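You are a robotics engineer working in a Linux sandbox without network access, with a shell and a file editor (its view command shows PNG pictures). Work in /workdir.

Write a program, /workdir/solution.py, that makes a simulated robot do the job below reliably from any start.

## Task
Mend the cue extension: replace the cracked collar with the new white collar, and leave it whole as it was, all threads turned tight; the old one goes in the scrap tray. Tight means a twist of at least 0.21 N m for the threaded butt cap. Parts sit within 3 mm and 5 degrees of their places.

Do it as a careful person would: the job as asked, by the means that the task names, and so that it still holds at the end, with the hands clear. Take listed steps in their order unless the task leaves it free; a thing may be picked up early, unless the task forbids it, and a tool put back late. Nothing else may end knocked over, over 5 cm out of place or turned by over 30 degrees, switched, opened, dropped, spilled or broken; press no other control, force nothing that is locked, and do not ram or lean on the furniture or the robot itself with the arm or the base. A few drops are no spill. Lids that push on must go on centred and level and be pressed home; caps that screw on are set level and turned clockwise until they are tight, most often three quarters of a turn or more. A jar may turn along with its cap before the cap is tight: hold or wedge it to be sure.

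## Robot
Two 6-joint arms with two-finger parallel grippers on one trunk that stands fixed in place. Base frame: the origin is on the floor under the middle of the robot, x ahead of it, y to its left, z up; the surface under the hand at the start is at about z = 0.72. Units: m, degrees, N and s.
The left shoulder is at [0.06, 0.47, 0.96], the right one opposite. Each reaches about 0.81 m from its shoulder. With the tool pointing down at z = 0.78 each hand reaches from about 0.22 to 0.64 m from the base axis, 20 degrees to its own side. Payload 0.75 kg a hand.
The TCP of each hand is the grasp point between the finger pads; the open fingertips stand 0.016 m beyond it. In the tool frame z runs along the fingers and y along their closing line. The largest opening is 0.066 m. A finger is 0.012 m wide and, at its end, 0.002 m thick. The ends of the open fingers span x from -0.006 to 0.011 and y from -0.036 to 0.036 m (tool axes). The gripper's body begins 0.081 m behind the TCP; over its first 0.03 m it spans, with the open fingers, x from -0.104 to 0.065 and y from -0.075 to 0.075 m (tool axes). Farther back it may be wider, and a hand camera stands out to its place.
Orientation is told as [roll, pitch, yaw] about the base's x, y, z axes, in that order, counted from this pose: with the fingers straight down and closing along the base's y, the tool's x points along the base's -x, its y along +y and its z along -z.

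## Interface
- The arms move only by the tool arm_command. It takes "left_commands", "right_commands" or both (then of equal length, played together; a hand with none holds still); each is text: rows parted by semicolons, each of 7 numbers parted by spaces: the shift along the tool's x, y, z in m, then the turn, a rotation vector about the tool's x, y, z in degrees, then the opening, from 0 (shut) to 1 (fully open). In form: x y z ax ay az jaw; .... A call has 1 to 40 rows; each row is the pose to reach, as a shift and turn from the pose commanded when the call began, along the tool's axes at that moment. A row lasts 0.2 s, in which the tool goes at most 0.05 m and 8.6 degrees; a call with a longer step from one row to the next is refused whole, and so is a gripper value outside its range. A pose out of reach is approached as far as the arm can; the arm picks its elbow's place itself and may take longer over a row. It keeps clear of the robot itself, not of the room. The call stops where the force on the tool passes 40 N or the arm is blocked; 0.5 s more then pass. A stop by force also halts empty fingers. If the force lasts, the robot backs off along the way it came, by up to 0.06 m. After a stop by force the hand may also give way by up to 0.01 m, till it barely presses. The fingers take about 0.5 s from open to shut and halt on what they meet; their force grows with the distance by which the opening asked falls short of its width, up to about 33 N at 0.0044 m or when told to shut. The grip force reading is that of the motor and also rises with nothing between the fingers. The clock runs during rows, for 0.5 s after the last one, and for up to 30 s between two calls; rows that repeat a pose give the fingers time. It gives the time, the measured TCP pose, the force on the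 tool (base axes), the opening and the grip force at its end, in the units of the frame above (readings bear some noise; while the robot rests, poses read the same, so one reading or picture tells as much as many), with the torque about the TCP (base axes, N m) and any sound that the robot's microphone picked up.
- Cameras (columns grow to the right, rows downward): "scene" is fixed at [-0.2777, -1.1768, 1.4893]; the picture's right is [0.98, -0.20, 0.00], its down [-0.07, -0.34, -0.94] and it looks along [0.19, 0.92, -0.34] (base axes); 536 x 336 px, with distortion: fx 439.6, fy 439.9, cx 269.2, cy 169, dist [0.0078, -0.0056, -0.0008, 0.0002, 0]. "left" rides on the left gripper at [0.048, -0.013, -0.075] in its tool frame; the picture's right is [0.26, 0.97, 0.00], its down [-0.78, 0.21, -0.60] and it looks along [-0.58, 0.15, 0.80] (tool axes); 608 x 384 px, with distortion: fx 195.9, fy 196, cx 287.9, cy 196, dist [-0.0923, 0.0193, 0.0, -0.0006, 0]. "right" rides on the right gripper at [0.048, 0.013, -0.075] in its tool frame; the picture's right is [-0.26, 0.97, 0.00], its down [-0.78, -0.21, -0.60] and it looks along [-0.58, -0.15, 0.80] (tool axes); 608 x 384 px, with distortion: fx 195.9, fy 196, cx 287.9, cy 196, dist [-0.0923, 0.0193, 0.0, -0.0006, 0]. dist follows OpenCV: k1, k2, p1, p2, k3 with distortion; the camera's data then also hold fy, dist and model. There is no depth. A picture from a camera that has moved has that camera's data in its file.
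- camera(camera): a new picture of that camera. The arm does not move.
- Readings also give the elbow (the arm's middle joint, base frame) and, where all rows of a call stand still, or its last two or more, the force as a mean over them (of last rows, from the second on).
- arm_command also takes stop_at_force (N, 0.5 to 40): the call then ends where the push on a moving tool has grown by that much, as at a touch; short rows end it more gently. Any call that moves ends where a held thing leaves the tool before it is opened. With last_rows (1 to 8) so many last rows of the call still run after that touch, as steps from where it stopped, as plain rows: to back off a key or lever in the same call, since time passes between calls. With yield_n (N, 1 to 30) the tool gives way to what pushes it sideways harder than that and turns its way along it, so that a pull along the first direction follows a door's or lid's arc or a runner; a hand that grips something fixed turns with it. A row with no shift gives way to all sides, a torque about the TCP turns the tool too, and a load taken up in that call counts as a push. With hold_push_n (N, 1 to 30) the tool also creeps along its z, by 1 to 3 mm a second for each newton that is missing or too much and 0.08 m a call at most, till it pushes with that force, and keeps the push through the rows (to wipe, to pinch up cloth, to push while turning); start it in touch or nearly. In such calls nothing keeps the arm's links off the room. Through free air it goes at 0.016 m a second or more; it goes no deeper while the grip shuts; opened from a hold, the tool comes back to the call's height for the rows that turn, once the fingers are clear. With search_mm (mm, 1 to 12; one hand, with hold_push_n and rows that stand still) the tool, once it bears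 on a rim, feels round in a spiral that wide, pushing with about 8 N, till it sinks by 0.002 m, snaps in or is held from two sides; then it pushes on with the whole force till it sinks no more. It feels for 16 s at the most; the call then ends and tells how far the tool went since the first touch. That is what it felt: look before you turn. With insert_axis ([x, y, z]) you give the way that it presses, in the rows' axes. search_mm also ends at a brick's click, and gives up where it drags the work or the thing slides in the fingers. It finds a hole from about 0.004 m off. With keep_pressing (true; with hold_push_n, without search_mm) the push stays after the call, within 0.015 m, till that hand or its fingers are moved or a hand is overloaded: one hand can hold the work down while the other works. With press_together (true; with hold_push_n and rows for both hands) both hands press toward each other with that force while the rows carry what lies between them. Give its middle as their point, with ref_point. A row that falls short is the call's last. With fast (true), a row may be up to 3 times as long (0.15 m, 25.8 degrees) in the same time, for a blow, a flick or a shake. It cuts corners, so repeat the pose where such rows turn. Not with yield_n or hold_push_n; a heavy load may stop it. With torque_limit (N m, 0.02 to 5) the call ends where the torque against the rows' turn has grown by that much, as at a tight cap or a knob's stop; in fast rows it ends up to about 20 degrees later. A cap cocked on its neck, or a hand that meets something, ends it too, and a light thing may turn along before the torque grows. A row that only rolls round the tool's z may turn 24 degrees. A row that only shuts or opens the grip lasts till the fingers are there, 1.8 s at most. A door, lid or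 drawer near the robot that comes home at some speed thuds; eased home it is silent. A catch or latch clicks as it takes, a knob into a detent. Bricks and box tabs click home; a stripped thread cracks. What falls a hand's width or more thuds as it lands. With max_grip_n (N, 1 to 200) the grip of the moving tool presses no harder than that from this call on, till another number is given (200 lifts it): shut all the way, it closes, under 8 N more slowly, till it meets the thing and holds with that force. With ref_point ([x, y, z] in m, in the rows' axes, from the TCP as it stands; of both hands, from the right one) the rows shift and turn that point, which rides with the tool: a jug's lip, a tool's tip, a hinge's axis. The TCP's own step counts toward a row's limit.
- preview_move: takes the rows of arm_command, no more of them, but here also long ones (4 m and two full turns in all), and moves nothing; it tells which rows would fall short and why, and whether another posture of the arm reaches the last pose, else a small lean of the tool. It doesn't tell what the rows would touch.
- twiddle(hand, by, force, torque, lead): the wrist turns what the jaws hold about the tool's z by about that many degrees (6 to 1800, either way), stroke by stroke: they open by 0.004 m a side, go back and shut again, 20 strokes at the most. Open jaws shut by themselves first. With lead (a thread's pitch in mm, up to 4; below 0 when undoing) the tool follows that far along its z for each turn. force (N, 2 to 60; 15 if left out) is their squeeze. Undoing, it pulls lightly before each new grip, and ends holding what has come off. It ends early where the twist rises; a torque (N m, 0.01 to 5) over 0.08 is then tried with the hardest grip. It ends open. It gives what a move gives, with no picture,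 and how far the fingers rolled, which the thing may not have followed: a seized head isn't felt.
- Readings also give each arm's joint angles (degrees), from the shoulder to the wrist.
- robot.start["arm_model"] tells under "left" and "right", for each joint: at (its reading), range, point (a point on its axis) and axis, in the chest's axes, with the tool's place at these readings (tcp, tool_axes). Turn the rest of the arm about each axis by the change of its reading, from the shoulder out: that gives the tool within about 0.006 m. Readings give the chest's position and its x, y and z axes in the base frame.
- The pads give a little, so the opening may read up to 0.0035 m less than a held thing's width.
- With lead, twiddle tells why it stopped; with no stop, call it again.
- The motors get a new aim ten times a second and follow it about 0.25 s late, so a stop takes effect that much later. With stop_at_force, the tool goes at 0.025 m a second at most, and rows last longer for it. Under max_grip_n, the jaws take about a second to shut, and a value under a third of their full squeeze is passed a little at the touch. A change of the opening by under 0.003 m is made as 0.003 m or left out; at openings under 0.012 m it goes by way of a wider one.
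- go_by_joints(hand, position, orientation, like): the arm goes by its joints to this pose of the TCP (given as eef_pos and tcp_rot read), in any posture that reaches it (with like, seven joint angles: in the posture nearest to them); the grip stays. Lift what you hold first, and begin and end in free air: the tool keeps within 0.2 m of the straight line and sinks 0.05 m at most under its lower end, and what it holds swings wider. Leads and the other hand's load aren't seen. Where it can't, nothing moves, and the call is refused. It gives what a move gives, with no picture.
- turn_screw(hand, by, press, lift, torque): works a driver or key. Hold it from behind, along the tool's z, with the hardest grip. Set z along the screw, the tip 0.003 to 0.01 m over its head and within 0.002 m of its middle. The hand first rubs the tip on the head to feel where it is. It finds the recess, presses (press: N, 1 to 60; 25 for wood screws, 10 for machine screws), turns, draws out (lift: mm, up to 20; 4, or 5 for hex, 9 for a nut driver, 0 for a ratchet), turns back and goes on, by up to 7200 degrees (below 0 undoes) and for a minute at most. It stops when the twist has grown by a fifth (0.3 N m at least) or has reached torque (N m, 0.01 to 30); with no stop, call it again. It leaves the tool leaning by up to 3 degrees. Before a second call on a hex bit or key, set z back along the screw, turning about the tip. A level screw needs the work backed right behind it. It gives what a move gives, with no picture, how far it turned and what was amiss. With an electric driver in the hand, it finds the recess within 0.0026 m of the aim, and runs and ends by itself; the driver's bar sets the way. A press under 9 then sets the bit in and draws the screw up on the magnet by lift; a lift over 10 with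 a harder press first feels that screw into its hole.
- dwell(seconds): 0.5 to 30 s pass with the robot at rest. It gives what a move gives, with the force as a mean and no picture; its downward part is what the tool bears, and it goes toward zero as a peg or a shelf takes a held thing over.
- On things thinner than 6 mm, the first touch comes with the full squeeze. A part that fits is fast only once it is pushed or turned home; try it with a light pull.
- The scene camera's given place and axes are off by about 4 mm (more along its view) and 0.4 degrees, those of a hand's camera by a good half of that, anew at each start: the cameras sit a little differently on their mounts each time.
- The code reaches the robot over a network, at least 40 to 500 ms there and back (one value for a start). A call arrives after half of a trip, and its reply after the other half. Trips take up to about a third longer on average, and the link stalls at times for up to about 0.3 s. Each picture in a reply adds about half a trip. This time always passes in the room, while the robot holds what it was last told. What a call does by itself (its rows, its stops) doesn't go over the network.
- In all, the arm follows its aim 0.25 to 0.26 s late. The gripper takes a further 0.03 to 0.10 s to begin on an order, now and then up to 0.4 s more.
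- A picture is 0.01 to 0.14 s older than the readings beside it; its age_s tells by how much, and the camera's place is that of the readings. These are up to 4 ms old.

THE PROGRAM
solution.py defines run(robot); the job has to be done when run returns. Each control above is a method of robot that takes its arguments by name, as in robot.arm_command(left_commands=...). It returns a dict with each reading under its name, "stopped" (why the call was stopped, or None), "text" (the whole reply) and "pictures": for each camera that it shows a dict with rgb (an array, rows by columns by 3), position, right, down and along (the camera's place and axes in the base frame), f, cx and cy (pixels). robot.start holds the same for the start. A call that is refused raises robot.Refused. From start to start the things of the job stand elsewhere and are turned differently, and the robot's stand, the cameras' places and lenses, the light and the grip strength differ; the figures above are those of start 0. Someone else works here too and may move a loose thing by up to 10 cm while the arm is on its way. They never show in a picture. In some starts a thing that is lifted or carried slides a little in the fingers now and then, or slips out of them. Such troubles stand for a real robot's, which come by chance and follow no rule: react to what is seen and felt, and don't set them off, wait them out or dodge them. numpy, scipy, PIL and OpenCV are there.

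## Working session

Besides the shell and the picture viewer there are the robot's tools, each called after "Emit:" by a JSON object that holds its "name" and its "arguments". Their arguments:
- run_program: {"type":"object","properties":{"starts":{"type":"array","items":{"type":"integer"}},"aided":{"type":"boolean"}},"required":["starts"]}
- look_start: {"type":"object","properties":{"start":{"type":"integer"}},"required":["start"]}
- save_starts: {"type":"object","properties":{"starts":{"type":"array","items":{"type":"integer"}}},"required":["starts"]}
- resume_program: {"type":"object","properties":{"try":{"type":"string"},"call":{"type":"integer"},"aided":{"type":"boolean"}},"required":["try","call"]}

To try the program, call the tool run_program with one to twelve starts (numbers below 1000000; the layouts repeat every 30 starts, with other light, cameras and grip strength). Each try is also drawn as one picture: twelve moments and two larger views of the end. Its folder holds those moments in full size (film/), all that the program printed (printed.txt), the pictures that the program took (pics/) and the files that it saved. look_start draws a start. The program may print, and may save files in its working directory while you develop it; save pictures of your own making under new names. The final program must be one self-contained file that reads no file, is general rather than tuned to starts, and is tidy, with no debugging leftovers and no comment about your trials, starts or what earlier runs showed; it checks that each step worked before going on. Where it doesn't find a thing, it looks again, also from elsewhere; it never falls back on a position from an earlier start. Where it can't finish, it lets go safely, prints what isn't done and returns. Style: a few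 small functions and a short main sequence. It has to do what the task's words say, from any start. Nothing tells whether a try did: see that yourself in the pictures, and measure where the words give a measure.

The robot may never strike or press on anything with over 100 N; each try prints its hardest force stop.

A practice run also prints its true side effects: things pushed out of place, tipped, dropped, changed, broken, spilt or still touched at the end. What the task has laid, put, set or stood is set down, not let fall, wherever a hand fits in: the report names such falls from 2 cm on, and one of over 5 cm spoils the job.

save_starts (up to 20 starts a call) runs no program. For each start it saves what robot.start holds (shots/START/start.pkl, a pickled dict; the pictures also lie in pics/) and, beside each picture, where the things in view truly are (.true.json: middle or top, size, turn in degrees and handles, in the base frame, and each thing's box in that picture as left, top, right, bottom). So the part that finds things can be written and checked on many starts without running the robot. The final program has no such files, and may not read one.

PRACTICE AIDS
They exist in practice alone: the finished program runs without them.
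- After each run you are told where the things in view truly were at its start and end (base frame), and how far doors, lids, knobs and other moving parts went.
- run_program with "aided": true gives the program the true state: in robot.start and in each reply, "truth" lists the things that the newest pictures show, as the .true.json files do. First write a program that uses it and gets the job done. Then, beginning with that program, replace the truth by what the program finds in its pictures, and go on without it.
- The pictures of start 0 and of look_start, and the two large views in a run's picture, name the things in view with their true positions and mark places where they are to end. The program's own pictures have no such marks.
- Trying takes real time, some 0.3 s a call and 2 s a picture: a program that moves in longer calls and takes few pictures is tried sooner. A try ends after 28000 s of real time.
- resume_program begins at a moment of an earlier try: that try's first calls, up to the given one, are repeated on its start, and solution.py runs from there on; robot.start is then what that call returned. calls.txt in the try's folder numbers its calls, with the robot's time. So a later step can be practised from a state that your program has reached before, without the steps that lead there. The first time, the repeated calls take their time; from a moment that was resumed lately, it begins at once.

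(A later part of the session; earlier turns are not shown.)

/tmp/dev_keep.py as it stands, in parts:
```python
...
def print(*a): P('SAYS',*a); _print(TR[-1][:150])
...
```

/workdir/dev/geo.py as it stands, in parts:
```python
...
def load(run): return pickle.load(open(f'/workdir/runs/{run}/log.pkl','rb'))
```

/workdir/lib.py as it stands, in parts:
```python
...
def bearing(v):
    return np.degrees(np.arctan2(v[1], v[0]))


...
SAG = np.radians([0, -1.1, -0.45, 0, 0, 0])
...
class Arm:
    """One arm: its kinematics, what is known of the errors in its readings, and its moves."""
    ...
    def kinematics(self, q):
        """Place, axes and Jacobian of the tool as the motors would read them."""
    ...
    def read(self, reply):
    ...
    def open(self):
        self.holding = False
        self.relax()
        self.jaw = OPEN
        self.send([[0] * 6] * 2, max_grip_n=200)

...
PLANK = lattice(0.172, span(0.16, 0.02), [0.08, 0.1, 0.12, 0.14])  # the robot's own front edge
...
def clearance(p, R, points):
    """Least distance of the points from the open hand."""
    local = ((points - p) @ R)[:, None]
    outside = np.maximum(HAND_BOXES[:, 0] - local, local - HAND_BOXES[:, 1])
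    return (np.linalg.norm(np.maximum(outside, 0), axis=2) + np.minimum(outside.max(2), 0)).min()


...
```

Emit:
{"name": "run_program", "arguments": {"starts": [5180,5009,5063,5401,5431,5460,5494,5526,5566,5599,5634,5668], "aided": false}}

```text
start 5180: the program ran to its end; ended at 988 s after 567 calls; force stops 0; side effects: none; picture: runs/027_start5180/film.png
truly, at the start (base frame, m): white collar middle [0.33, 0.18, 0.729], turned 67.0 degrees; silver trim ring middle [0.415, -0.04, 0.788], turned -90.0 degrees; red wooden sleeve middle [0.415, -0.04, 0.807], turned -90.0 degrees; brass balance weight middle [0.415, -0.04, 0.828], turned -90.0 degrees; blue inlay ring middle [0.415, -0.04, 0.84], turned -90.0 degrees; threaded butt cap middle [0.415, -0.04, 0.855], turned -90.0 degrees; push-on bumper middle [0.415, -0.04, 0.876], turned -90.0 degrees; cracked collar middle [0.415, -0.04, 0.774], turned -90.0 degrees; scrap tray top [0.455, -0.2, 0.724], turned -90.0 degrees; orange scrap tray middle [0.455, -0.2, 0.732], turned -90.0 degrees; red tape gun middle [0.364, 0.365, 0.749], turned 0.0 degrees; cue extension leaflet middle [0.692, 0.068, 0.853], turned -109.0 degrees
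truly, at the end (base frame, m): white collar middle [0.415, -0.04, 0.774], turned 44.0 degrees; silver trim ring middle [0.415, -0.04, 0.788], turned -91.0 degrees; red wooden sleeve middle [0.415, -0.04, 0.807], turned -91.0 degrees; brass balance weight middle [0.415, -0.04, 0.828], turned -91.0 degrees; blue inlay ring middle [0.415, -0.04, 0.84], turned -91.0 degrees; threaded butt cap middle [0.415, -0.04, 0.855], turned -136.0 degrees; push-on bumper middle [0.415, -0.04, 0.876], turned -81.0 degrees; cracked collar middle [0.462, -0.196, 0.733], turned -107.0 degrees; scrap tray top [0.455, -0.2, 0.724], turned -90.0 degrees; red tape gun middle [0.364, 0.365, 0.749], turned 0.0 degrees; orange scrap tray middle [0.455, -0.2, 0.732], turned -90.0 degrees; brown carton back bottom flap middle [0.316, 0.59, 0.731], turned to 0.0 degrees (shut 90.0, open 0.0); brown carton back wall middle [0.405, 0.59, 0.731], turned to 178.0 degrees (shut 90.0, open 0.0)
truly, parts that move: brown carton right bottom flap turns from 90 (shut) to 0 (open) degrees: -0 at the start, -0 to -0 on the way, -0 at the end; brown carton back bottom flap turns from 90 (shut) to 0 (open) degrees: 0 at the start, 0 to 0 on the way, 0 at the end; brown carton right wall turns from 90 (shut) to 0 (open) degrees: 2 at the start, 2 to 2 on the way, 2 at the end; brown carton back wall turns from 90 (shut) to 0 (open) degrees: 178 at the start, 178 to 178 on the way, 178 at the end; brown carton back top flap turns from 90 (shut) to 0 (open) degrees: 0 at the start, 0 to 0 on the way, 0 at the end
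#245 SAYS Trying again: the vise is not in view
#566 SAYS The cue extension is mended.

start 5009: the program ran to its end; ended at 883 s after 531 calls; force stops 0; side effects: none; picture: runs/027_start5009/film.png
truly, at the start (base frame, m): white collar middle [0.52, -0.217, 0.729], turned 74.0 degrees; silver trim ring middle [0.477, -0.18, 0.788], turned -135.0 degrees; red wooden sleeve middle [0.477, -0.18, 0.807], turned -135.0 degrees; brass balance weight middle [0.477, -0.18, 0.828], turned -135.0 degrees; blue inlay ring middle [0.477, -0.18, 0.84], turned -135.0 degrees; threaded butt cap middle [0.477, -0.18, 0.855], turned -135.0 degrees; push-on bumper middle [0.477, -0.18, 0.876], turned -135.0 degrees; cracked collar middle [0.477, -0.18, 0.774], turned -135.0 degrees; scrap tray top [0.416, -0.098, 0.724], turned -144.0 degrees; orange scrap tray middle [0.416, -0.098, 0.732], turned -144.0 degrees
truly, at the end (base frame, m): white collar middle [0.477, -0.18, 0.774], turned -102.0 degrees; silver trim ring middle [0.477, -0.18, 0.788], turned -146.0 degrees; red wooden sleeve middle [0.477, -0.18, 0.807], turned -144.0 degrees; brass balance weight middle [0.477, -0.18, 0.828], turned -139.0 degrees; blue inlay ring middle [0.478, -0.18, 0.84], turned -136.0 degrees; threaded butt cap middle [0.477, -0.18, 0.855], turned -110.0 degrees; push-on bumper middle [0.477, -0.18, 0.876], turned -135.0 degrees; scrap tray top [0.416, -0.098, 0.724], turned -144.0 degrees; orange scrap tray middle [0.416, -0.098, 0.732], turned -144.0 degrees
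#530 SAYS The cue extension is mended.

start 5063: the program ran to its end; ended at 894 s after 562 calls; force stops 0; side effects: none; picture: runs/027_start5063/film.png
truly, at the start (base frame, m): white collar middle [0.49, 0.212, 0.729], turned 5.0 degrees; silver trim ring middle [0.515, 0.11, 0.788], turned -90.0 degrees; red wooden sleeve middle [0.515, 0.11, 0.807], turned -90.0 degrees; brass balance weight middle [0.515, 0.11, 0.828], turned -90.0 degrees; blue inlay ring middle [0.515, 0.11, 0.84], turned -90.0 degrees; threaded butt cap middle [0.515, 0.11, 0.855], turned -90.0 degrees; push-on bumper middle [0.515, 0.11, 0.876], turned -90.0 degrees; cracked collar middle [0.515, 0.11, 0.774], turned -90.0 degrees; scrap tray top [0.555, -0.05, 0.724], turned -90.0 degrees; red tape gun middle [0.464, 0.515, 0.749], turned 0.0 degrees; orange scrap tray middle [0.555, -0.05, 0.732], turned -90.0 degrees
truly, at the end (base frame, m): white collar middle [0.515, 0.109, 0.774], turned 8.0 degrees; silver trim ring middle [0.515, 0.11, 0.788], turned -92.0 degrees; red wooden sleeve middle [0.515, 0.11, 0.807], turned -91.0 degrees; brass balance weight middle [0.516, 0.11, 0.828], turned -89.0 degrees; blue inlay ring middle [0.515, 0.11, 0.84], turned -106.0 degrees; threaded butt cap middle [0.515, 0.11, 0.855], turned -117.0 degrees; push-on bumper middle [0.515, 0.11, 0.876], turned -90.0 degrees; cracked collar middle [0.565, -0.047, 0.733], turned -133.0 degrees; scrap tray top [0.556, -0.049, 0.724], turned -90.0 degrees; red tape gun middle [0.464, 0.515, 0.749], turned 0.0 degrees
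truly, parts that move: brown carton right top flap turns from 90 (shut) to 0 (open) degrees: -0 at the start, -0 to -0 on the way, -0 at the end; brown carton right wall turns from 90 (shut) to 0 (open) degrees: 2 at the start, 2 to 2 on the way, 2 at the end; brown carton back wall turns from 90 (shut) to 0 (open) degrees: 178 at the start, 178 to 178 on the way, 178 at the end; brown carton back bottom flap turns from 90 (shut) to 0 (open) degrees: 0 at the start, 0 to 0 on the way, 0 at the end; brown carton right bottom flap turns from 90 (shut) to 0 (open) degrees: -0 at the start, -0 to -0 on the way, -0 at the end; brown carton back top flap turns from 90 (shut) to 0 (open) degrees: 0 at the start, 0 to 0 on the way, 0 at the end
#561 SAYS The cue extension is mended.

start 5401: the program ran to its end; ended at 767 s after 555 calls; force stops 0; side effects: none; picture: runs/027_start5401/film.png
truly, at the start (base frame, m): white collar middle [0.312, -0.135, 0.729], turned 48.0 degrees; red wooden sleeve middle [0.415, -0.04, 0.807], turned -90.0 degrees; threaded butt cap middle [0.415, -0.04, 0.855], turned -90.0 degrees; push-on bumper middle [0.415, -0.04, 0.876], turned -90.0 degrees; cracked collar middle [0.415, -0.04, 0.774], turned -90.0 degrees; scrap tray top [0.334, 0.114, 0.724], turned -108.0 degrees; orange scrap tray middle [0.334, 0.114, 0.732], turned -108.0 degrees; red tape gun middle [0.364, 0.365, 0.749], turned 0.0 degrees
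truly, at the end (base frame, m): white collar middle [0.415, -0.04, 0.774], turned 46.0 degrees; silver trim ring middle [0.415, -0.04, 0.788], turned -93.0 degrees; red wooden sleeve middle [0.253, -0.087, 0.734], turned -35.0 degrees; brass balance weight middle [0.38, -0.225, 0.727], turned -105.0 degrees; blue inlay ring middle [0.451, -0.214, 0.725], turned -108.0 degrees; threaded butt cap middle [0.292, -0.038, 0.73], turned -86.0 degrees; push-on bumper middle [0.406, -0.164, 0.729], turned -99.0 degrees; cracked collar middle [0.338, 0.122, 0.733], turned -83.0 degrees; scrap tray top [0.334, 0.114, 0.724], turned -108.0 degrees; red tape gun middle [0.364, 0.365, 0.749], turned 0.0 degrees; orange scrap tray middle [0.334, 0.114, 0.732], turned -108.0 degrees; brown carton back bottom flap middle [0.316, 0.59, 0.731], turned to 0.0 degrees (shut 90.0, open 0.0); brown carton back wall middle [0.405, 0.59, 0.731], turned to 178.0 degrees (shut 90.0, open 0.0)
truly, parts that move: brown carton right bottom flap turns from 90 (shut) to 0 (open) degrees: -0 at the start, -0 to -0 on the way, -0 at the end; brown carton back bottom flap turns from 90 (shut) to 0 (open) degrees: 0 at the start, 0 to 0 on the way, 0 at the end; brown carton right wall turns from 90 (shut) to 0 (open) degrees: 2 at the start, 2 to 2 on the way, 2 at the end; brown carton back wall turns from 90 (shut) to 0 (open) degrees: 178 at the start, 178 to 178 on the way, 178 at the end; brown carton back top flap turns from 90 (shut) to 0 (open) degrees: 0 at the start, 0 to 0 on the way, 0 at the end; brown carton left bottom flap turns from 90 (shut) to 0 (open) degrees: 0 at the start, 0 to 0 on the way, 0 at the end; brown carton front bottom flap turns from 90 (shut) to 0 (open) degrees: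 0 at the start, 0 to 0 on the way, 0 at the end
#256 SAYS Trying again: the white collar is not where it was
#333 SAYS Trying again: the hand does not get to the red sleeve
#353 SAYS Trying again: the hand does not get to the red sleeve
#373 SAYS Trying again: the hand does not get to the red sleeve
#393 SAYS Trying again: the hand does not get to the red sleeve
#413 SAYS Trying again: the hand does not get to the red sleeve
#433 SAYS Trying again: the hand does not get to the red sleeve
#453 SAYS Trying again: the hand does not get to the red sleeve
#473 SAYS Trying again: the hand does not get to the red sleeve
#493 SAYS Trying again: the hand does not get to the red sleeve
#513 SAYS Trying again: the hand does not get to the red sleeve
#533 SAYS Trying again: the hand does not get to the red sleeve
#553 SAYS Trying again: the hand does not get to the red sleeve
#553 SAYS Stopped: the hand does not get to the red sleeve. Not done: put on the red sleeve; put on the brass weight; put on the blue ring; put on the

start 5431: the program ran to its end; ended at 897 s after 523 calls; force stops 0; side effects: none; picture: runs/027_start5431/film.png
truly, at the start (base frame, m): white collar middle [0.312, -0.135, 0.729], turned 48.0 degrees; silver trim ring middle [0.415, -0.04, 0.788], turned -90.0 degrees; red wooden sleeve middle [0.415, -0.04, 0.807], turned -90.0 degrees; brass balance weight middle [0.415, -0.04, 0.828], turned -90.0 degrees; blue inlay ring middle [0.415, -0.04, 0.84], turned -90.0 degrees; threaded butt cap middle [0.415, -0.04, 0.855], turned -90.0 degrees; push-on bumper middle [0.415, -0.04, 0.876], turned -90.0 degrees; cracked collar middle [0.415, -0.04, 0.774], turned -90.0 degrees; scrap tray top [0.334, 0.114, 0.724], turned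 -108.0 degrees; orange scrap tray middle [0.334, 0.114, 0.732], turned -108.0 degrees
truly, at the end (base frame, m): white collar middle [0.415, -0.041, 0.774], turned 48.0 degrees; silver trim ring middle [0.415, -0.04, 0.788], turned 98.0 degrees; red wooden sleeve middle [0.415, -0.04, 0.807], turned -92.0 degrees; brass balance weight middle [0.415, -0.04, 0.828], turned -93.0 degrees; blue inlay ring middle [0.415, -0.04, 0.84], turned -90.0 degrees; threaded butt cap middle [0.415, -0.04, 0.855], turned -121.0 degrees; push-on bumper middle [0.415, -0.04, 0.876], turned -92.0 degrees; cracked collar middle [0.337, 0.12, 0.733], turned -77.0 degrees; scrap tray top [0.334, 0.114, 0.724], turned -108.0 degrees; red tape gun middle [0.364, 0.365, 0.749], turned 0.0 degrees; orange scrap tray middle [0.334, 0.114, 0.732], turned -108.0 degrees; brown carton back bottom flap middle [0.316, 0.59, 0.731], turned to 0.0 degrees (shut 90.0, open 0.0); brown carton back wall middle [0.405, 0.59, 0.731], turned to 178.0 degrees (shut 90.0, open 0.0)
truly, parts that move: brown carton right bottom flap turns from 90 (shut) to 0 (open) degrees: -0 at the start, -0 to -0 on the way, -0 at the end; brown carton back bottom flap turns from 90 (shut) to 0 (open) degrees: 0 at the start, 0 to 0 on the way, 0 at the end; brown carton right wall turns from 90 (shut) to 0 (open) degrees: 2 at the start, 2 to 2 on the way, 2 at the end; brown carton back wall turns from 90 (shut) to 0 (open) degrees: 178 at the start, 178 to 178 on the way, 178 at the end
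#522 SAYS The cue extension is mended.

start 5460: the program ran to its end; ended at 757 s after 509 calls; force stops 0; side effects: none; picture: runs/027_start5460/film.png
truly, at the start (base frame, m): white collar middle [0.306, 0.049, 0.729], turned 108.0 degrees; silver trim ring middle [0.415, -0.04, 0.788], turned -90.0 degrees; red wooden sleeve middle [0.415, -0.04, 0.807], turned -90.0 degrees; brass balance weight middle [0.415, -0.04, 0.828], turned -90.0 degrees; blue inlay ring middle [0.415, -0.04, 0.84], turned -90.0 degrees; threaded butt cap middle [0.415, -0.04, 0.855], turned -90.0 degrees; push-on bumper middle [0.415, -0.04, 0.876], turned -90.0 degrees; cracked collar middle [0.415, -0.04, 0.774], turned -90.0 degrees; scrap tray top [0.455, -0.2, 0.724], turned -90.0 degrees; cue extension leaflet middle [0.619, -0.035, 0.853], turned -91.0 degrees; orange scrap tray middle [0.455, -0.2, 0.732], turned -90.0 degrees; red tape gun middle [0.364, 0.365, 0.749], turned 0.0 degrees
truly, at the end (base frame, m): white collar middle [0.415, -0.04, 0.774], turned 94.0 degrees; silver trim ring middle [0.415, -0.04, 0.788], turned -93.0 degrees; red wooden sleeve middle [0.415, -0.04, 0.807], turned -93.0 degrees; brass balance weight middle [0.415, -0.04, 0.828], turned -92.0 degrees; blue inlay ring middle [0.415, -0.041, 0.84], turned -105.0 degrees; threaded butt cap middle [0.415, -0.04, 0.855], turned -134.0 degrees; cracked collar middle [0.465, -0.199, 0.733], turned -138.0 degrees; scrap tray top [0.455, -0.2, 0.724], turned -90.0 degrees; red tape gun middle [0.364, 0.365, 0.749], turned 0.0 degrees; orange scrap tray middle [0.455, -0.2, 0.732], turned -90.0 degrees; brown carton back bottom flap middle [0.316, 0.59, 0.731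], turned to 0.0 degrees (shut 90.0, open 0.0); brown carton back wall middle [0.405, 0.59, 0.731], turned to 178.0 degrees (shut 90.0, open 0.0)
truly, parts that move: brown carton right bottom flap turns from 90 (shut) to 0 (open) degrees: -0 at the start, -0 to -0 on the way, -0 at the end; brown carton back bottom flap turns from 90 (shut) to 0 (open) degrees: 0 at the start, 0 to 0 on the way, 0 at the end; brown carton right wall turns from 90 (shut) to 0 (open) degrees: 2 at the start, 2 to 2 on the way, 2 at the end; brown carton back wall turns from 90 (shut) to 0 (open) degrees: 178 at the start, 178 to 178 on the way, 178 at the end
#508 SAYS The cue extension is mended.

start 5494: the program ran to its end; ended at 950 s after 621 calls; force stops 0; side effects: none; picture: runs/027_start5494/film.png
truly, at the start (base frame, m): white collar middle [0.519, 0.235, 0.729], turned 131.0 degrees; silver trim ring middle [0.415, 0.06, 0.788], turned -90.0 degrees; red wooden sleeve middle [0.415, 0.06, 0.807], turned -90.0 degrees; brass balance weight middle [0.415, 0.06, 0.828], turned -90.0 degrees; blue inlay ring middle [0.415, 0.06, 0.84], turned -90.0 degrees; threaded butt cap middle [0.415, 0.06, 0.855], turned -90.0 degrees; push-on bumper middle [0.415, 0.06, 0.876], turned -90.0 degrees; cracked collar middle [0.415, 0.06, 0.774], turned -90.0 degrees; scrap tray top [0.455, -0.1, 0.724], turned -90.0 degrees; orange scrap tray middle [0.455, -0.1, 0.732], turned -90.0 degrees
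truly, at the end (base frame, m): threaded butt cap middle [0.415, 0.06, 0.855], turned -140.0 degrees; push-on bumper middle [0.415, 0.06, 0.876], turned -90.0 degrees; cracked collar middle [0.462, -0.095, 0.733], turned 124.0 degrees; scrap tray top [0.455, -0.1, 0.724], turned -90.0 degrees; red tape gun middle [0.364, 0.465, 0.749], turned 0.0 degrees
truly, parts that move: brown carton right top flap turns from 90 (shut) to 0 (open) degrees: -0 at the start, -0 to -0 on the way, -0 at the end; brown carton back wall turns from 90 (shut) to 0 (open) degrees: 178 at the start, 178 to 178 on the way, 178 at the end; brown carton back top flap turns from 90 (shut) to 0 (open) degrees: 0 at the start, 0 to 0 on the way, 0 at the end; brown carton back bottom flap turns from 90 (shut) to 0 (open) degrees: 0 at the start, 0 to 0 on the way, 0 at the end
#272 SAYS Trying again: the hand does not get to the cracked collar
#376 SAYS Trying again: the red sleeve is not where it was
#620 SAYS The cue extension is mended.

start 5526: the program ran to its end; ended at 965 s after 579 calls; force stops 0; side effects: none; picture: runs/027_start5526/film.png
truly, at the start (base frame, m): white collar middle [0.384, 0.153, 0.729], turned 163.0 degrees; silver trim ring middle [0.415, 0.06, 0.788], turned -90.0 degrees; red wooden sleeve middle [0.415, 0.06, 0.807], turned -90.0 degrees; brass balance weight middle [0.415, 0.06, 0.828], turned -90.0 degrees; blue inlay ring middle [0.415, 0.06, 0.84], turned -90.0 degrees; threaded butt cap middle [0.415, 0.06, 0.855], turned -90.0 degrees; push-on bumper middle [0.415, 0.06, 0.876], turned -90.0 degrees; cracked collar middle [0.415, 0.06, 0.774], turned -90.0 degrees; scrap tray top [0.455, -0.1, 0.724], turned -90.0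 degrees; orange scrap tray middle [0.455, -0.1, 0.732], turned -90.0 degrees
truly, at the end (base frame, m): threaded butt cap middle [0.415, 0.06, 0.855], turned -128.0 degrees; push-on bumper middle [0.415, 0.06, 0.876], turned -90.0 degrees; cracked collar middle [0.461, -0.097, 0.733], turned 173.0 degrees; scrap tray top [0.455, -0.1, 0.724], turned -90.0 degrees; red tape gun middle [0.364, 0.465, 0.749], turned 0.0 degrees; orange scrap tray middle [0.455, -0.1, 0.732], turned -90.0 degrees
truly, parts that move: brown carton right top flap turns from 90 (shut) to 0 (open) degrees: -0 at the start, -0 to -0 on the way, -0 at the end; brown carton back wall turns from 90 (shut) to 0 (open) degrees: 178 at the start, 178 to 178 on the way, 178 at the end; brown carton back top flap turns from 90 (shut) to 0 (open) degrees: 0 at the start, 0 to 0 on the way, 0 at the end; brown carton right wall turns from 90 (shut) to 0 (open) degrees: 2 at the start, 2 to 2 on the way, 2 at the end; brown carton right bottom flap turns from 90 (shut) to 0 (open) degrees: -0 at the start, -0 to -0 on the way, -0 at the end; brown carton back bottom flap turns from 90 (shut) to 0 (open) degrees: 0 at the start, 0 to 0 on the way, 0 at the end
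#389 SAYS Trying again: the blue ring is not where it was
#578 SAYS The cue extension is mended.

start 5566: the program ran to its end; ended at 884 s after 561 calls; force stops 0; side effects: none; picture: runs/027_start5566/film.png
truly, at the start (base frame, m): white collar middle [0.339, -0.085, 0.729], turned -173.0 degrees; silver trim ring middle [0.415, 0.06, 0.788], turned -90.0 degrees; red wooden sleeve middle [0.415, 0.06, 0.807], turned -90.0 degrees; brass balance weight middle [0.415, 0.06, 0.828], turned -90.0 degrees; blue inlay ring middle [0.415, 0.06, 0.84], turned -90.0 degrees; threaded butt cap middle [0.415, 0.06, 0.855], turned -90.0 degrees; push-on bumper middle [0.415, 0.06, 0.876], turned -90.0 degrees; cracked collar middle [0.415, 0.06, 0.774], turned -90.0 degrees; scrap tray top [0.455, -0.1, 0.724], turned -90.0 degrees; orange scrap tray middle [0.455, -0.1, 0.732], turned -90.0 degrees; cue extension leaflet middle [0.641, 0.046, 0.853], turned -89.0 degrees; red tape gun middle [0.364, 0.465, 0.749], turned 0.0 degrees
truly, at the end (base frame, m): white collar middle [0.415, 0.06, 0.774], turned -157.0 degrees; red wooden sleeve middle [0.415, 0.06, 0.807], turned -87.0 degrees; brass balance weight middle [0.415, 0.06, 0.828], turned -86.0 degrees; threaded butt cap middle [0.415, 0.06, 0.855], turned -138.0 degrees; push-on bumper middle [0.415, 0.06, 0.876], turned -89.0 degrees; cracked collar middle [0.458, -0.096, 0.733], turned -134.0 degrees; scrap tray top [0.455, -0.1, 0.724], turned -90.0 degrees; red tape gun middle [0.364, 0.465, 0.749], turned 0.0 degrees
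truly, parts that move: brown carton right wall turns from 90 (shut) to 0 (open) degrees: 2 at the start, 2 to 2 on the way, 2 at the end; brown carton right bottom flap turns from 90 (shut) to 0 (open) degrees: -0 at the start, -0 to -0 on the way, -0 at the end
#246 SAYS Trying again: the cracked collar has to be taken another way
#560 SAYS The cue extension is mended.

start 5599: the program ran to its end; ended at 825 s after 533 calls; force stops 0; side effects: none; picture: runs/027_start5599/film.png
truly, at the start (base frame, m): white collar middle [0.322, -0.057, 0.729], turned 0.0 degrees; silver trim ring middle [0.415, 0.06, 0.788], turned -90.0 degrees; red wooden sleeve middle [0.415, 0.06, 0.807], turned -90.0 degrees; brass balance weight middle [0.415, 0.06, 0.828], turned -90.0 degrees; blue inlay ring middle [0.415, 0.06, 0.84], turned -90.0 degrees; threaded butt cap middle [0.415, 0.06, 0.855], turned -90.0 degrees; push-on bumper middle [0.415, 0.06, 0.876], turned -90.0 degrees; cracked collar middle [0.415, 0.06, 0.774], turned -90.0 degrees; scrap tray top [0.455, -0.1, 0.724], turned -90.0 degrees; orange scrap tray middle [0.455, -0.1, 0.732], turned -90.0 degrees
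truly, at the end (base frame, m): brass balance weight middle [0.415, 0.06, 0.828], turned -86.0 degrees; blue inlay ring middle [0.415, 0.06, 0.84], turned -89.0 degrees; threaded butt cap middle [0.415, 0.06, 0.855], turned -119.0 degrees; push-on bumper middle [0.415, 0.06, 0.876], turned -97.0 degrees; cracked collar middle [0.461, -0.094, 0.733], turned -151.0 degrees; scrap tray top [0.455, -0.1, 0.724], turned -90.0 degrees; red tape gun middle [0.364, 0.465, 0.749], turned 0.0 degrees; orange scrap tray middle [0.455, -0.1, 0.732], turned -90.0 degrees
truly, parts that move: brown carton right wall turns from 90 (shut) to 0 (open) degrees: 2 at the start, 2 to 2 on the way, 2 at the end; brown carton right top flap turns from 90 (shut) to 0 (open) degrees: -0 at the start, -0 to -0 on the way, -0 at the end; brown carton back wall turns from 90 (shut) to 0 (open) degrees: 178 at the start, 178 to 178 on the way, 178 at the end; brown carton back top flap turns from 90 (shut) to 0 (open) degrees: 0 at the start, 0 to 0 on the way, 0 at the end; brown carton right bottom flap turns from 90 (shut) to 0 (open) degrees: -0 at the start, -0 to -0 on the way, -0 at the end; brown carton back bottom flap turns from 90 (shut) to 0 (open) degrees: 0 at the start, 0 to 0 on the way, 0 at the end
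#532 SAYS The cue extension is mended.

start 5634: the program ran to its end; ended at 865 s after 534 calls; force stops 0; side effects: none; picture: runs/027_start5634/film.png
truly, at the start (base frame, m): white collar middle [0.308, -0.026, 0.729], turned 104.0 degrees; silver trim ring middle [0.415, 0.06, 0.788], turned -90.0 degrees; red wooden sleeve middle [0.415, 0.06, 0.807], turned -90.0 degrees; brass balance weight middle [0.415, 0.06, 0.828], turned -90.0 degrees; blue inlay ring middle [0.415, 0.06, 0.84], turned -90.0 degrees; threaded butt cap middle [0.415, 0.06, 0.855], turned -90.0 degrees; push-on bumper middle [0.415, 0.06, 0.876], turned -90.0 degrees; cracked collar middle [0.415, 0.06, 0.774], turned -90.0 degrees; scrap tray top [0.455, -0.1, 0.724], turned -90.0 degrees; orange scrap tray middle [0.455, -0.1, 0.732], turned -90.0 degrees
truly, at the end (base frame, m): threaded butt cap middle [0.415, 0.06, 0.855], turned -133.0 degrees; push-on bumper middle [0.415, 0.06, 0.876], turned -91.0 degrees; cracked collar middle [0.46, -0.097, 0.733], turned -114.0 degrees; scrap tray top [0.455, -0.1, 0.724], turned -90.0 degrees; red tape gun middle [0.364, 0.465, 0.749], turned 0.0 degrees
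truly, parts that move: brown carton right top flap turns from 90 (shut) to 0 (open) degrees: -0 at the start, -0 to -0 on the way, -0 at the end; brown carton back wall turns from 90 (shut) to 0 (open) degrees: 178 at the start, 178 to 178 on the way, 178 at the end; brown carton back top flap turns from 90 (shut) to 0 (open) degrees: 0 at the start, 0 to 0 on the way, 0 at the end; brown carton right wall turns from 90 (shut) to 0 (open) degrees: 2 at the start, 2 to 2 on the way, 2 at the end
#533 SAYS The cue extension is mended.

start 5668: the program ran to its end; ended at 791 s after 550 calls; force stops 0; side effects: none; picture: runs/027_start5668/film.png
truly, at the start (base frame, m): white collar middle [0.352, 0.011, 0.729], turned 89.0 degrees; silver trim ring middle [0.415, 0.06, 0.788], turned -90.0 degrees; red wooden sleeve middle [0.415, 0.06, 0.807], turned -90.0 degrees; brass balance weight middle [0.415, 0.06, 0.828], turned -90.0 degrees; blue inlay ring middle [0.415, 0.06, 0.84], turned -90.0 degrees; threaded butt cap middle [0.415, 0.06, 0.855], turned -90.0 degrees; push-on bumper middle [0.415, 0.06, 0.876], turned -90.0 degrees; cracked collar middle [0.415, 0.06, 0.774], turned -90.0 degrees; scrap tray top [0.455, -0.1, 0.724], turned -90.0 degrees; orange scrap tray middle [0.455, -0.1, 0.732], turned -90.0 degrees; red tape gun middle [0.364, 0.465, 0.749], turned 0.0 degrees
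truly, at the end (base frame, m): blue inlay ring middle [0.415, 0.06, 0.84], turned -57.0 degrees; threaded butt cap middle [0.415, 0.06, 0.855], turned -131.0 degrees; push-on bumper middle [0.415, 0.06, 0.876], turned -94.0 degrees; cracked collar middle [0.462, -0.097, 0.733], turned -122.0 degrees; scrap tray top [0.455, -0.1, 0.724], turned -90.0 degrees; red tape gun middle [0.364, 0.465, 0.749], turned 0.0 degrees; orange scrap tray middle [0.455, -0.1, 0.732], turned -90.0 degrees
truly, parts that move: brown carton right wall turns from 90 (shut) to 0 (open) degrees: 2 at the start, 2 to 2 on the way, 2 at the end; brown carton right top flap turns from 90 (shut) to 0 (open) degrees: -0 at the start, -0 to -0 on the way, -0 at the end; brown carton right bottom flap turns from 90 (shut) to 0 (open) degrees: -0 at the start, -0 to -0 on the way, -0 at the end
#549 SAYS The cue extension is mended.
```

```bash
cd /workdir && tr() { awk -F'[# ]' -v a=$2 -v b=$3 '$2>=a && $2<=b' runs/027_start$1/trace.txt | cut -c1-150; }; echo 5401; grep -E "vise|lens" runs/027_start5401/trace.txt | head -5; tr 5401 172 192; echo ...; tr 5401 314 354; echo 5494; tr 5494 240 290; echo 5180; tr 5180 236 262; echo 5566; tr 5566 232 256
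```

```text
5401
#4 vise (array([422.89, -55.78,   0.  ]), np.float64(3.2977242838237886))
#7 lens right True [ 44.32  11.38 -72.  ]
#8 vise (array([428.4 , -43.05,  -0.  ]), np.float64(2.7087813282048945))
#22 lens left True [ 46.21 -12.97 -72.3 ]
#23   vise share 0.25
#172 TAKE_OFF brass weight
#175  spot [ 401.89 -228.87   -1.92] 0.96 0.82 
#175 TAKE_OFF red sleeve
#177  spot [429.07 -43.18  70.86] 0.75 0.77 
#180  measure [428.28 -42.61  71.76] 0.73 0.82 
#182  measure [428.11 -42.5   72.08] 0.76 0.77 
#184   settle x2 [ 0.4  -0.54 -0.  ]
#185   shut 0.0295
#185  grasped [ 5.72  0.   30.3 ] q [52. 43. 70. -4. 56. -1.]
#187  hold [ 5.92 -0.21 30.92] lean 10.0 0.80 at [429.73 -43.94 173.16] 
#187 park right lean 10.0
#189  hold [ 5.96 -0.19 30.77] lean 10.0 0.80 at [ 268.59 -107.77  180.78] 
...
#314  spot [427.3  -43.94  65.31] 0.67 0.79 
#314 PUT_ON red sleeve
#316  spot [268.74 -94.29  -7.31] 0.98 0.93 
#319  measure [267.91 -97.23  -0.59] 0.97 0.86 
#320   FAR z 37.5 [1.16 2.6  7.64] F 3.8
#321  measure [267.92 -97.41  -0.25] 0.94 0.89 
#333   settle x12 [0.75 0.86 5.19]
#333 SAYS Trying again: the hand does not get to the red sleeve
#333 PUT_ON red sleeve
#336  spot [268.75 -94.4   -6.36] 0.98 0.98 
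#339  measure [268.3  -97.29  -0.8 ] 0.97 0.86 
#340   FAR z 44.6 [ 1.92  2.91 14.97] F 3.9
#341  measure [268.06 -97.2   -0.52] 0.97 0.79 
#342   FAR z 44.3 [ 2.08  2.51 14.39] F 3.5
#343   FAR z 44.1 [ 1.98  2.37 14.19] F 4.4
#344   FAR z 43.8 [ 1.9   2.18 13.9 ] F 2.9
#345   FAR z 43.7 [ 1.77  2.08 13.8 ] F 3.1
#346   FAR z 43.5 [ 1.66  1.99 13.61] F 3.6
#347   FAR z 43.3 [ 1.58  1.81 13.42] F 3.5
#348   FAR z 43.4 [ 1.48  1.81 13.51] F 3.4
#349   FAR z 43.3 [ 1.38  1.67 13.37] F 2.6
#350   FAR z 43.1 [ 1.3   1.57 13.19] F 3.0
#351   FAR z 43.0 [ 1.26  1.55 13.09] F 2.9
#352   FAR z 42.9 [ 1.17  1.46 12.99] F 3.7
#353   FAR z 42.7 [ 1.09  1.28 12.8 ] F 2.1
#353   settle x12 [ 1.09  1.28 12.8 ]
#353 SAYS Trying again: the hand does not get to the red sleeve
#353 PUT_ON red sleeve
5494
#240  spot [258.59  18.74  -9.99] 0.97 0.86 
#242  tray [456. -88.   0.] -6.0
#243 calibrate right lean 22.0
#244   FAR z 235.2 [ -0.48  -2.19 -14.81] F -2.0
#245 lens right False [ 48.   12.7 -75.2]
#246   jump [8.71 9.29 2.72] [ 0.19  2.6  -6.59]
#246   vise share 0.18
#248 lens right True [ 50.87  12.1  -78.5 ]
#249   jump [ 5.5   5.89 -2.16] [ 0.21 -0.25  0.12]
#249   vise share 0.48
#251   jump [-2.32 -1.26 -1.56] [-0.09 -0.15 -0.25]
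#251   vise share 0.35
#254  spot [260.03  18.56 -11.05] 0.97 0.79 
#258  measure [258.04  15.21  -1.1 ] 0.92 0.86 
#259   FAR z 35.6 [ 2.65  2.66 12.31] F 3.4
#260  measure [258.44  14.85  -0.6 ] 0.92 0.88 
#261   FAR z 35.2 [ 2.05  2.76 11.34] F 3.5
#262   FAR z 33.9 [ 1.76  3.09 10.05] F 3.5
#263   FAR z 33.7 [1.57 3.03 9.84] F 3.4
#264   FAR z 32.3 [1.75 2.83 8.44] F 3.4
#265   FAR z 32.0 [1.64 2.72 8.16] F 3.6
#266   FAR z 31.8 [1.54 2.64 7.97] F 3.0
#267   FAR z 31.7 [1.69 2.5  7.87] F 3.5
#268   FAR z 31.5 [1.59 2.4  7.64] F 3.6
#272   settle x12 [1.04 1.95 6.94]
#272 SAYS Trying again: the hand does not get to the cracked collar
#272 SCRAP cracked collar
#275  spot [260.4   18.71 -10.12] 0.97 0.77 
#277  tray [460. -88.   0.] -6.0
#280  measure [258.32  15.24  -1.27] 0.92 0.88 
#282  measure [258.16  15.1   -1.23] 0.95 0.84 
#290   settle x8 [0.76 0.24 2.08]
5180
#237  spot [321.57 181.44   3.16] 0.89 0.86 
#238 calibrate left lean 22.0
#239   FAR z 234.0 [  2.41   3.09 -16.01] F -3.3
#240 lens left True [ 44.    -9.89 -72.33]
#241   jump [ 1.92 14.21 -4.89] [-3.05 -2.68  3.62]
#241   vise share 0.48
#243   jump [-5.27 -3.21  0.43] [ 0.68 -0.5   0.35]
#243   vise share 0.24
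#245 SAYS Trying again: the vise is not in view
#245 PUT_ON white collar
#247   FAR z 180.8 [  1.56  -8.09 -14.22] F 0.4
#248  spot [322.53 182.52   0.67] 0.86 0.84 
#250 calibrate left lean 22.0
#251   FAR z 238.9 [  2.59   4.56 -11.11] F -1.5
#252 lens left True [ 43.98  -9.92 -72.31]
#253   jump [ 2.82 -1.9  -1.25] [ 0.37  0.03 -0.24]
#253   vise share 0.43
#255   jump [-2.27 -0.21  0.16] [0.04 0.02 0.37]
#255   vise share 0.28
#257   jump [3.14 0.26 2.22] [ 0.33 -0.19 -0.41]
#257   vise share 0.44
#260  spot [329.39 189.43  -6.96] 0.96 0.71 
5566
#233  spot [254.52   6.3  -10.33] 0.98 0.80 
#235  tray [ 464. -104.    0.] 0.0
#236 calibrate right lean 22.0
#237   FAR z 236.9 [ -1.51  -2.24 -13.11] F -2.4
#238 lens right True [ 50.3   14.3  -74.97]
#239   jump [11.81  6.88  2.06] [-0.15 -3.85  2.8 ]
#239   vise share 0.23
#241   vise share 0.45
#243   vise share 0.34
#246  spot [255.73   4.37  -0.46] 0.96 0.80 
#246 SAYS Trying again: the cracked collar has to be taken another way
#246 SCRAP cracked collar
#248  spot [257.5    7.14 -10.17] 0.98 0.82 
#250  tray [ 472. -100.    0.] 0.0
#254  measure [256.36   5.43  -1.54] 0.89 0.80 
#256  measure [256.14   5.3   -1.24] 0.94 0.88 
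```

View /workdir/runs/027_start5401/film.png

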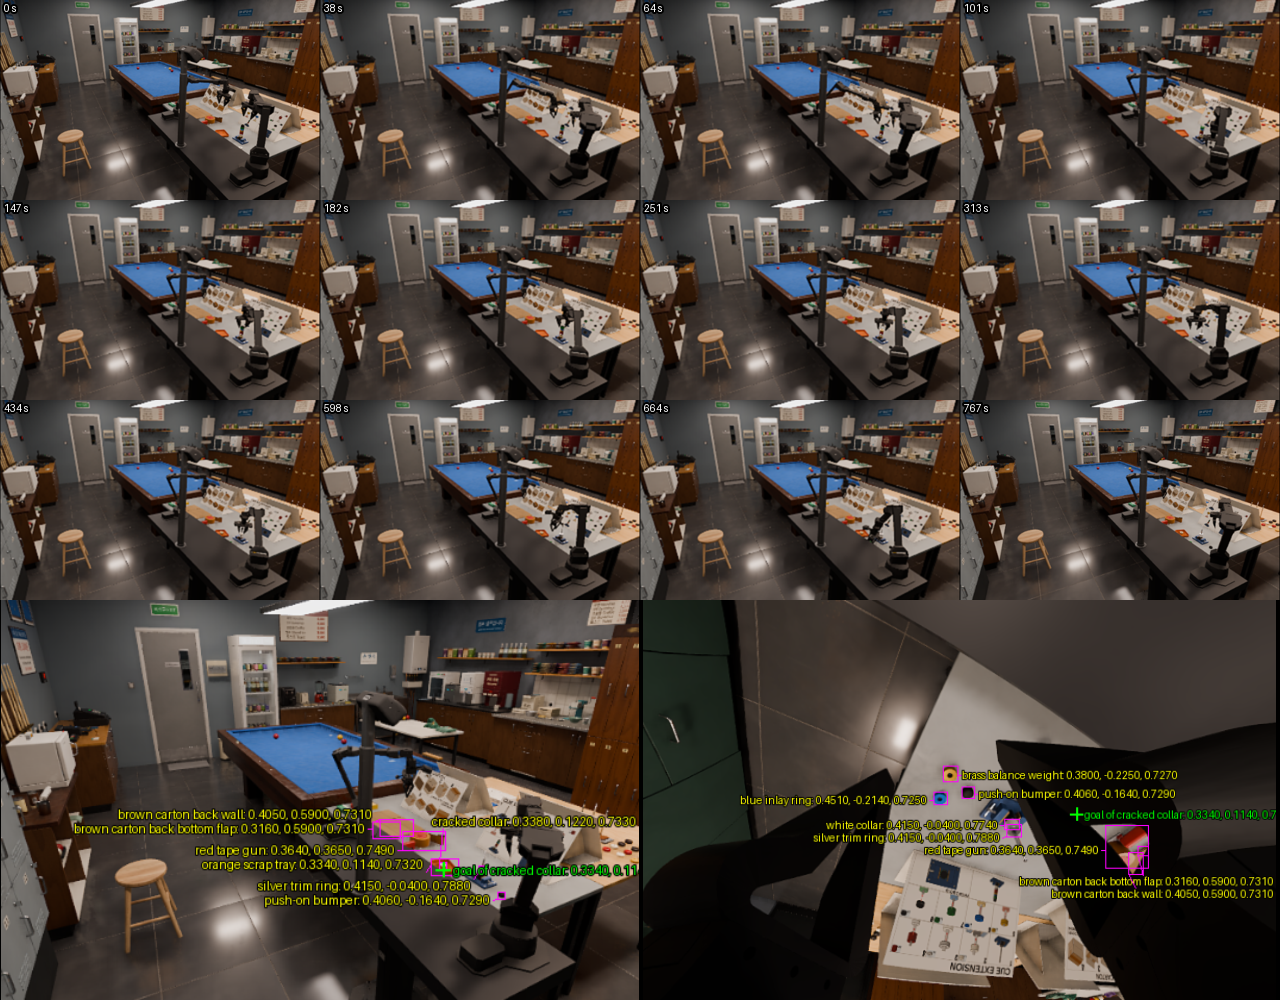

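```bash
cd /workdir && python3 - <<'EOF'
import pickle,sys,numpy as np
sys.path.insert(0,'/workdir')
L=pickle.load(open('runs/027_start5401/log.pkl','rb'))
for k in (320,340,345):
    print(k,L[k][2]['text'][:700].replace('\n',' | ')); print()
L=pickle.load(open('runs/027_start5494/log.pkl','rb'))
for k in (259,290):
    print(k,L[k][2]['text'][:600].replace('\n',' | ')); print()
EOF
grep -n PLANK src/*.py dev/*.py; cat dev/body.py | head -40
```

```text
320 t: 491.5 | left_eef_pos: [0.2592, 0.3397, 1.0593] | left_tcp_rot: [-0.8, -4.2, -29.9] | left_ft_force: [0.1, 0.0, -0.6] | left_wrist_torque: [0.01, 0.01, -0.02] | left_gripper_width: 0.066 | left_gripper_force: 0.1 | left_joint angles: [32.7, -25.7, 0.0, 115.3, 0.6, 86.2, 2.7] | left_elbow: [-0.005, 0.5112, 1.256] | right_eef_pos: [0.2508, -0.0791, 0.755] | right_tcp_rot: [-2.6, -8.7, 113.8] | right_ft_force: [0.9, 2.4, 3.8] | right_wrist_torque: [-0.23, 0.12, 0.11] | right_gripper_width: 0.0526 | right_gripper_force: 0.1 | right_joint angles: [61.6, 32.9, 0.0, 106.3, 9.5, 33.7, -59.6] | right_elbow: [0.1612, -0.283, 1.1792] | right hand out of reach, approached as far as the arm can: row 2 (row 2: the arm would meet the rob

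340 t: 514.7 | left_eef_pos: [0.2592, 0.3397, 1.0593] | left_tcp_rot: [-0.8, -4.2, -29.9] | left_ft_force: [-0.3, 0.3, 0.3] | left_wrist_torque: [-0.02, -0.02, -0.04] | left_gripper_width: 0.066 | left_gripper_force: 0.0 | left_joint angles: [32.7, -25.7, 0.0, 115.3, 0.6, 86.2, 2.7] | left_elbow: [-0.005, 0.5112, 1.256] | right_eef_pos: [0.2522, -0.079, 0.7621] | right_tcp_rot: [-2.4, -8.3, 113.6] | right_ft_force: [0.9, 2.2, 3.9] | right_wrist_torque: [-0.24, 0.05, 0.11] | right_gripper_width: 0.0526 | right_gripper_force: 0.0 | right_joint angles: [61.5, 32.2, 0.0, 105.8, 8.6, 35.4, -58.7] | right_elbow: [0.16, -0.2848, 1.1821] | right hand out of reach, approached as far as the arm can: row 2 (row 2: the arm would meet the ro

345 t: 518.7 | left_eef_pos: [0.2592, 0.3397, 1.0593] | left_tcp_rot: [-0.8, -4.2, -29.9] | left_ft_force: [-0.2, -0.2, -0.4] | left_wrist_torque: [0.01, 0.0, 0.01] | left_gripper_width: 0.066 | left_gripper_force: 0.0 | left_joint angles: [32.7, -25.7, 0.0, 115.3, 0.6, 86.2, 2.7] | left_elbow: [-0.005, 0.5112, 1.256] | right_eef_pos: [0.2518, -0.0797, 0.7612] | right_tcp_rot: [-2.3, -8.2, 113.6] | right_ft_force: [1.1, -0.1, 3.1] | right_wrist_torque: [-0.19, 0.08, 0.09] | right_gripper_width: 0.0526 | right_gripper_force: 0.0 | right_joint angles: [61.5, 32.2, 0.0, 105.9, 8.6, 35.3, -58.7] | right_elbow: [0.16, -0.2848, 1.1821] | right hand out of reach, approached as far as the arm can: row 1 (row 1: the arm would meet the ro

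259 t: 387.2 | left_eef_pos: [0.2288, 0.2992, 1.05] | left_tcp_rot: [5.3, -1.0, -52.6] | left_ft_force: [1.8, -2.5, 0.6] | left_wrist_torque: [-0.1, -0.04, 0.0] | left_gripper_width: 0.0527 | left_gripper_force: 0.0 | left_joint angles: [49.7, -23.5, 0.0, 115.4, -5.3, 86.8, -2.6] | left_elbow: [0.018, 0.5191, 1.259] | right_eef_pos: [0.2498, -0.001, 0.7557] | right_tcp_rot: [-1.7, -9.8, 116.6] | right_ft_force: [0.6, 1.7, 3.4] | right_wrist_torque: [-0.2, 0.05, 0.06] | right_gripper_width: 0.053 | right_gripper_force: 0.0 | right_joint angles: [65.4, 42.5, 0.0, 86.5, 9.4, 43.9, -57.5] | right_elbow: [0.1629, -0.246, 1.141] | right

290 t: 424.8 | left_eef_pos: [0.2288, 0.2999, 1.0505] | left_tcp_rot: [5.4, -1.1, -52.5] | left_ft_force: [0.5, -0.3, 0.0] | left_wrist_torque: [0.0, 0.02, 0.03] | left_gripper_width: 0.0527 | left_gripper_force: 0.0 | left_joint angles: [49.7, -23.6, 0.0, 115.5, -5.3, 86.8, -2.6] | left_elbow: [0.0169, 0.52, 1.2589] | right_eef_pos: [0.2482, -0.0036, 0.7453] | right_tcp_rot: [-1.3, -9.5, 116.6] | right_ft_force: [-0.8, -1.2, 2.5] | right_wrist_torque: [-0.13, -0.02, 0.05] | right_gripper_width: 0.053 | right_gripper_force: 0.1 | right_joint angles: [65.4, 43.5, 0.0, 86.9, 9.5, 43.0, -57.7] | right_elbow: [0.1642, -0.2431, 1.137

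src/c_job.py:17:PLANK = lattice(0.172, span(0.16, 0.02), [0.08, 0.1, 0.12, 0.14])  # the robot's own front edge
src/c_job.py:283:        points = np.vstack([self.obstacles(part), PLANK + [drift[0], place[1], 0]])
import sys; sys.path.insert(0,'/workdir')
import pickle,re
from lib import *
np.set_printoptions(precision=0,suppress=True,linewidth=200)
D=pickle.load(open('/workdir/runs/015_start50/prev.pkl','rb')); rows=[]
for side,p,R,lean,aside,zs,t in D:
    m=re.search(r'short: row ([\d, ]+)',t); bad=[int(k) for k in m.group(1).replace(',',' ').split()] if m else []
    low=len(zs)
    while low in bad: low-=1
    z=zs[max(low-1,0)] if low<len(zs) else -0.01
    why=re.search(r'\(row \d+: ([^;]*)',t)
    rows.append((side,p,R,lean,aside,z,why.group(1) if why else ''))
if __name__=='__main__':
    import collections; print(collections.Counter((r[6],r[5]>-.005) for r in rows))
    for r in sorted(rows,key=lambda r:r[1][0]):
        if r[5]>-.005 and r[1][0]>.225 or r[5]<0 and r[1][0]<.245: print(r[0][0],r[1][:2]*1e3,r[3],round(r[4]),'yaw %.0f'%(bearing(r[2][:,1])-90),'lowest %.0f'%(r[5]*1e3),r[6][-12:])
```

```bash
cd /workdir && cat > dev/plank.py <<'EOF'
import sys; sys.path.insert(0,'/workdir')
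import pickle,glob,re
from lib import *
np.set_printoptions(precision=0,suppress=True,linewidth=200)
rows=[]
for f in sorted(glob.glob('/workdir/runs/0[12]*/log.pkl')):
    if int(f.split('/')[-2][:3])<14: continue
    try: L=pickle.load(open(f,'rb'))
    except Exception as e: continue
    class Rb: start=L[0][2]
    try: arms={s:Arm(Rb,s) for s in ('left','right')}
    except Exception as e: continue
    for k,(n,kw,o) in enumerate(L):
        if n!='arm_command': continue
        s='left' if 'left_commands' in kw else 'right'
        blocked='meet the robot' in o['text']
        if blocked or (o[s+'_eef_pos'][0]<0.3 and o[s+'_eef_pos'][2]<0.79):
            a=arms[s]; a.read(o); p,R,_=a.kinematics(a.q+SAG)
            rows.append((f.split('/')[-2],k,s,blocked,p,R,a.kinematics(a.q)[:2]))
pickle.dump(rows,open('/tmp/plank_rows.pkl','wb'))
EOF
python3 dev/plank.py; python3 - <<'EOF'
import sys; sys.path.insert(0,'/workdir')
import pickle
from lib import *
np.set_printoptions(precision=0,suppress=True,linewidth=200)
rows=pickle.load(open('/tmp/plank_rows.pkl','rb')); seen={}
for run,k,s,b,p,R,rd in rows:
    c=clearance(p,R,PLANK+[0,p[1],0]); c2=clearance(*rd,PLANK+[0,p[1],0])
    key=(run,b,k//40)
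    if (b or c<0.008) and (key not in seen or c<seen[key][0]): seen[key]=(c,c2,k,s,p,R)
for (run,b,_),(c,c2,k,s,p,R) in sorted(seen.items(),key=lambda t:(t[0][1],t[1][0])):
    print(run,k,s[0],'BLOCK' if b else 'ok','%.1f %.1f'%(c*1e3,c2*1e3),p*1e3,'yaw %.0f lean %.0f'%(bearing(R[:,1])-90,np.degrees(np.arccos(-R[2,2]))))
EOF
```

```text
014_start50 162 r ok -3.3 -3.9 [ 265. -120.   32.] yaw 64 lean 15
014_start34 217 l ok -1.0 -2.4 [263. -26.  63.] yaw -74 lean 12
014_start34 356 l ok -0.3 -1.6 [264. -21.  52.] yaw -74 lean 12
014_start34 514 l ok 0.0 -1.3 [264. -21.  52.] yaw -74 lean 12
014_start34 468 l ok 0.4 -0.9 [265. -21.  48.] yaw -74 lean 12
027_start5401 193 r ok 0.8 -1.1 [253. -77.  43.] yaw -247 lean 10
027_start5494 289 r ok 1.3 5.3 [251.   3.  37.] yaw -244 lean 11
014_start50 159 r ok 1.7 -3.4 [ 265. -123.   58.] yaw 64 lean 14
027_start5494 231 l ok 1.8 6.1 [244. -13.  56.] yaw -122 lean 20
027_start5431 205 r ok 2.2 -0.0 [254. -84.  55.] yaw -247 lean 10
027_start5401 438 r ok 3.1 -0.3 [254. -73.  61.] yaw -247 lean 10
027_start5401 398 r ok 3.2 0.1 [255. -74.  58.] yaw -247 lean 10
027_start5494 257 r ok 3.5 4.7 [253.   6.  50.] yaw -244 lean 11
027_start5401 458 r ok 3.6 -0.4 [255. -73.  60.] yaw -247 lean 10
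027_start5401 498 r ok 3.7 0.5 [255. -71.  59.] yaw -247 lean 10
027_start5401 318 r ok 3.8 -0.1 [255. -71.  57.] yaw -247 lean 10
027_start5401 215 r ok 4.1 4.5 [256.  33.  31.] yaw -243 lean 10
017_start121 228 r ok 4.2 1.7 [269.  27.  33.] yaw 72 lean 13
027_start5401 358 r ok 4.7 1.3 [257. -71.  59.] yaw -247 lean 10
027_start5431 184 r ok 4.8 4.1 [269.  34.  42.] yaw 71 lean 13
027_start5401 538 r ok 4.9 1.0 [256. -71.  58.] yaw -248 lean 10
027_start5566 227 l ok 4.9 -2.0 [243.   2.  31.] yaw -131 lean 20
017_start121 302 r ok 5.3 3.1 [270.  29.  34.] yaw 72 lean 12
017_start136 228 l ok 5.7 5.4 [257. -73.  39.] yaw -103 lean 23
027_start5431 317 r ok 7.3 5.3 [272.  39.  41.] yaw 71 lean 13
014_start50 259 r BLOCK -18.7 -20.1 [229. -33. 100.] yaw 58 lean 26
014_start34 405 l BLOCK -3.2 -4.5 [260. -22.  61.] yaw -74 lean 12
014_start34 399 l BLOCK -2.9 -4.2 [260. -23.  62.] yaw -74 lean 12
014_start34 545 l BLOCK -1.9 -3.1 [261. -21.  58.] yaw -74 lean 11
014_start34 506 l BLOCK -1.3 -2.6 [262. -21.  60.] yaw -74 lean 12
014_start34 219 l BLOCK -1.2 -2.5 [263. -25.  62.] yaw -74 lean 12
014_start34 449 l BLOCK -0.9 -2.3 [263. -18.  56.] yaw -74 lean 12
014_start34 358 l BLOCK -0.3 -1.7 [264. -21.  52.] yaw -74 lean 12
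027_start5401 192 r BLOCK 0.5 -0.1 [252. -76.  55.] yaw -247 lean 11
027_start5401 393 r BLOCK 0.6 0.8 [252. -73.  52.] yaw -247 lean 10
027_start5494 290 r BLOCK 1.2 5.3 [251.   3.  37.] yaw -244 lean 11
027_start5401 472 r BLOCK 1.4 0.4 [253. -74.  51.] yaw -247 lean 10
027_start5401 422 r BLOCK 1.4 -0.5 [254. -74.  44.] yaw -247 lean 10
027_start5401 491 r BLOCK 1.7 -1.1 [254. -75.  43.] yaw -247 lean 10
027_start5401 331 r BLOCK 1.7 -0.3 [254. -74.  43.] yaw -247 lean 10
027_start5431 207 r BLOCK 2.0 0.1 [254. -84.  53.] yaw -247 lean 10
027_start5494 233 l BLOCK 2.5 3.8 [246. -18.  39.] yaw -121 lean 20
027_start5401 551 r BLOCK 2.5 1.1 [254. -73.  49.] yaw -247 lean 10
027_start5494 263 r BLOCK 3.7 4.6 [252.   5.  46.] yaw -244 lean 11
```

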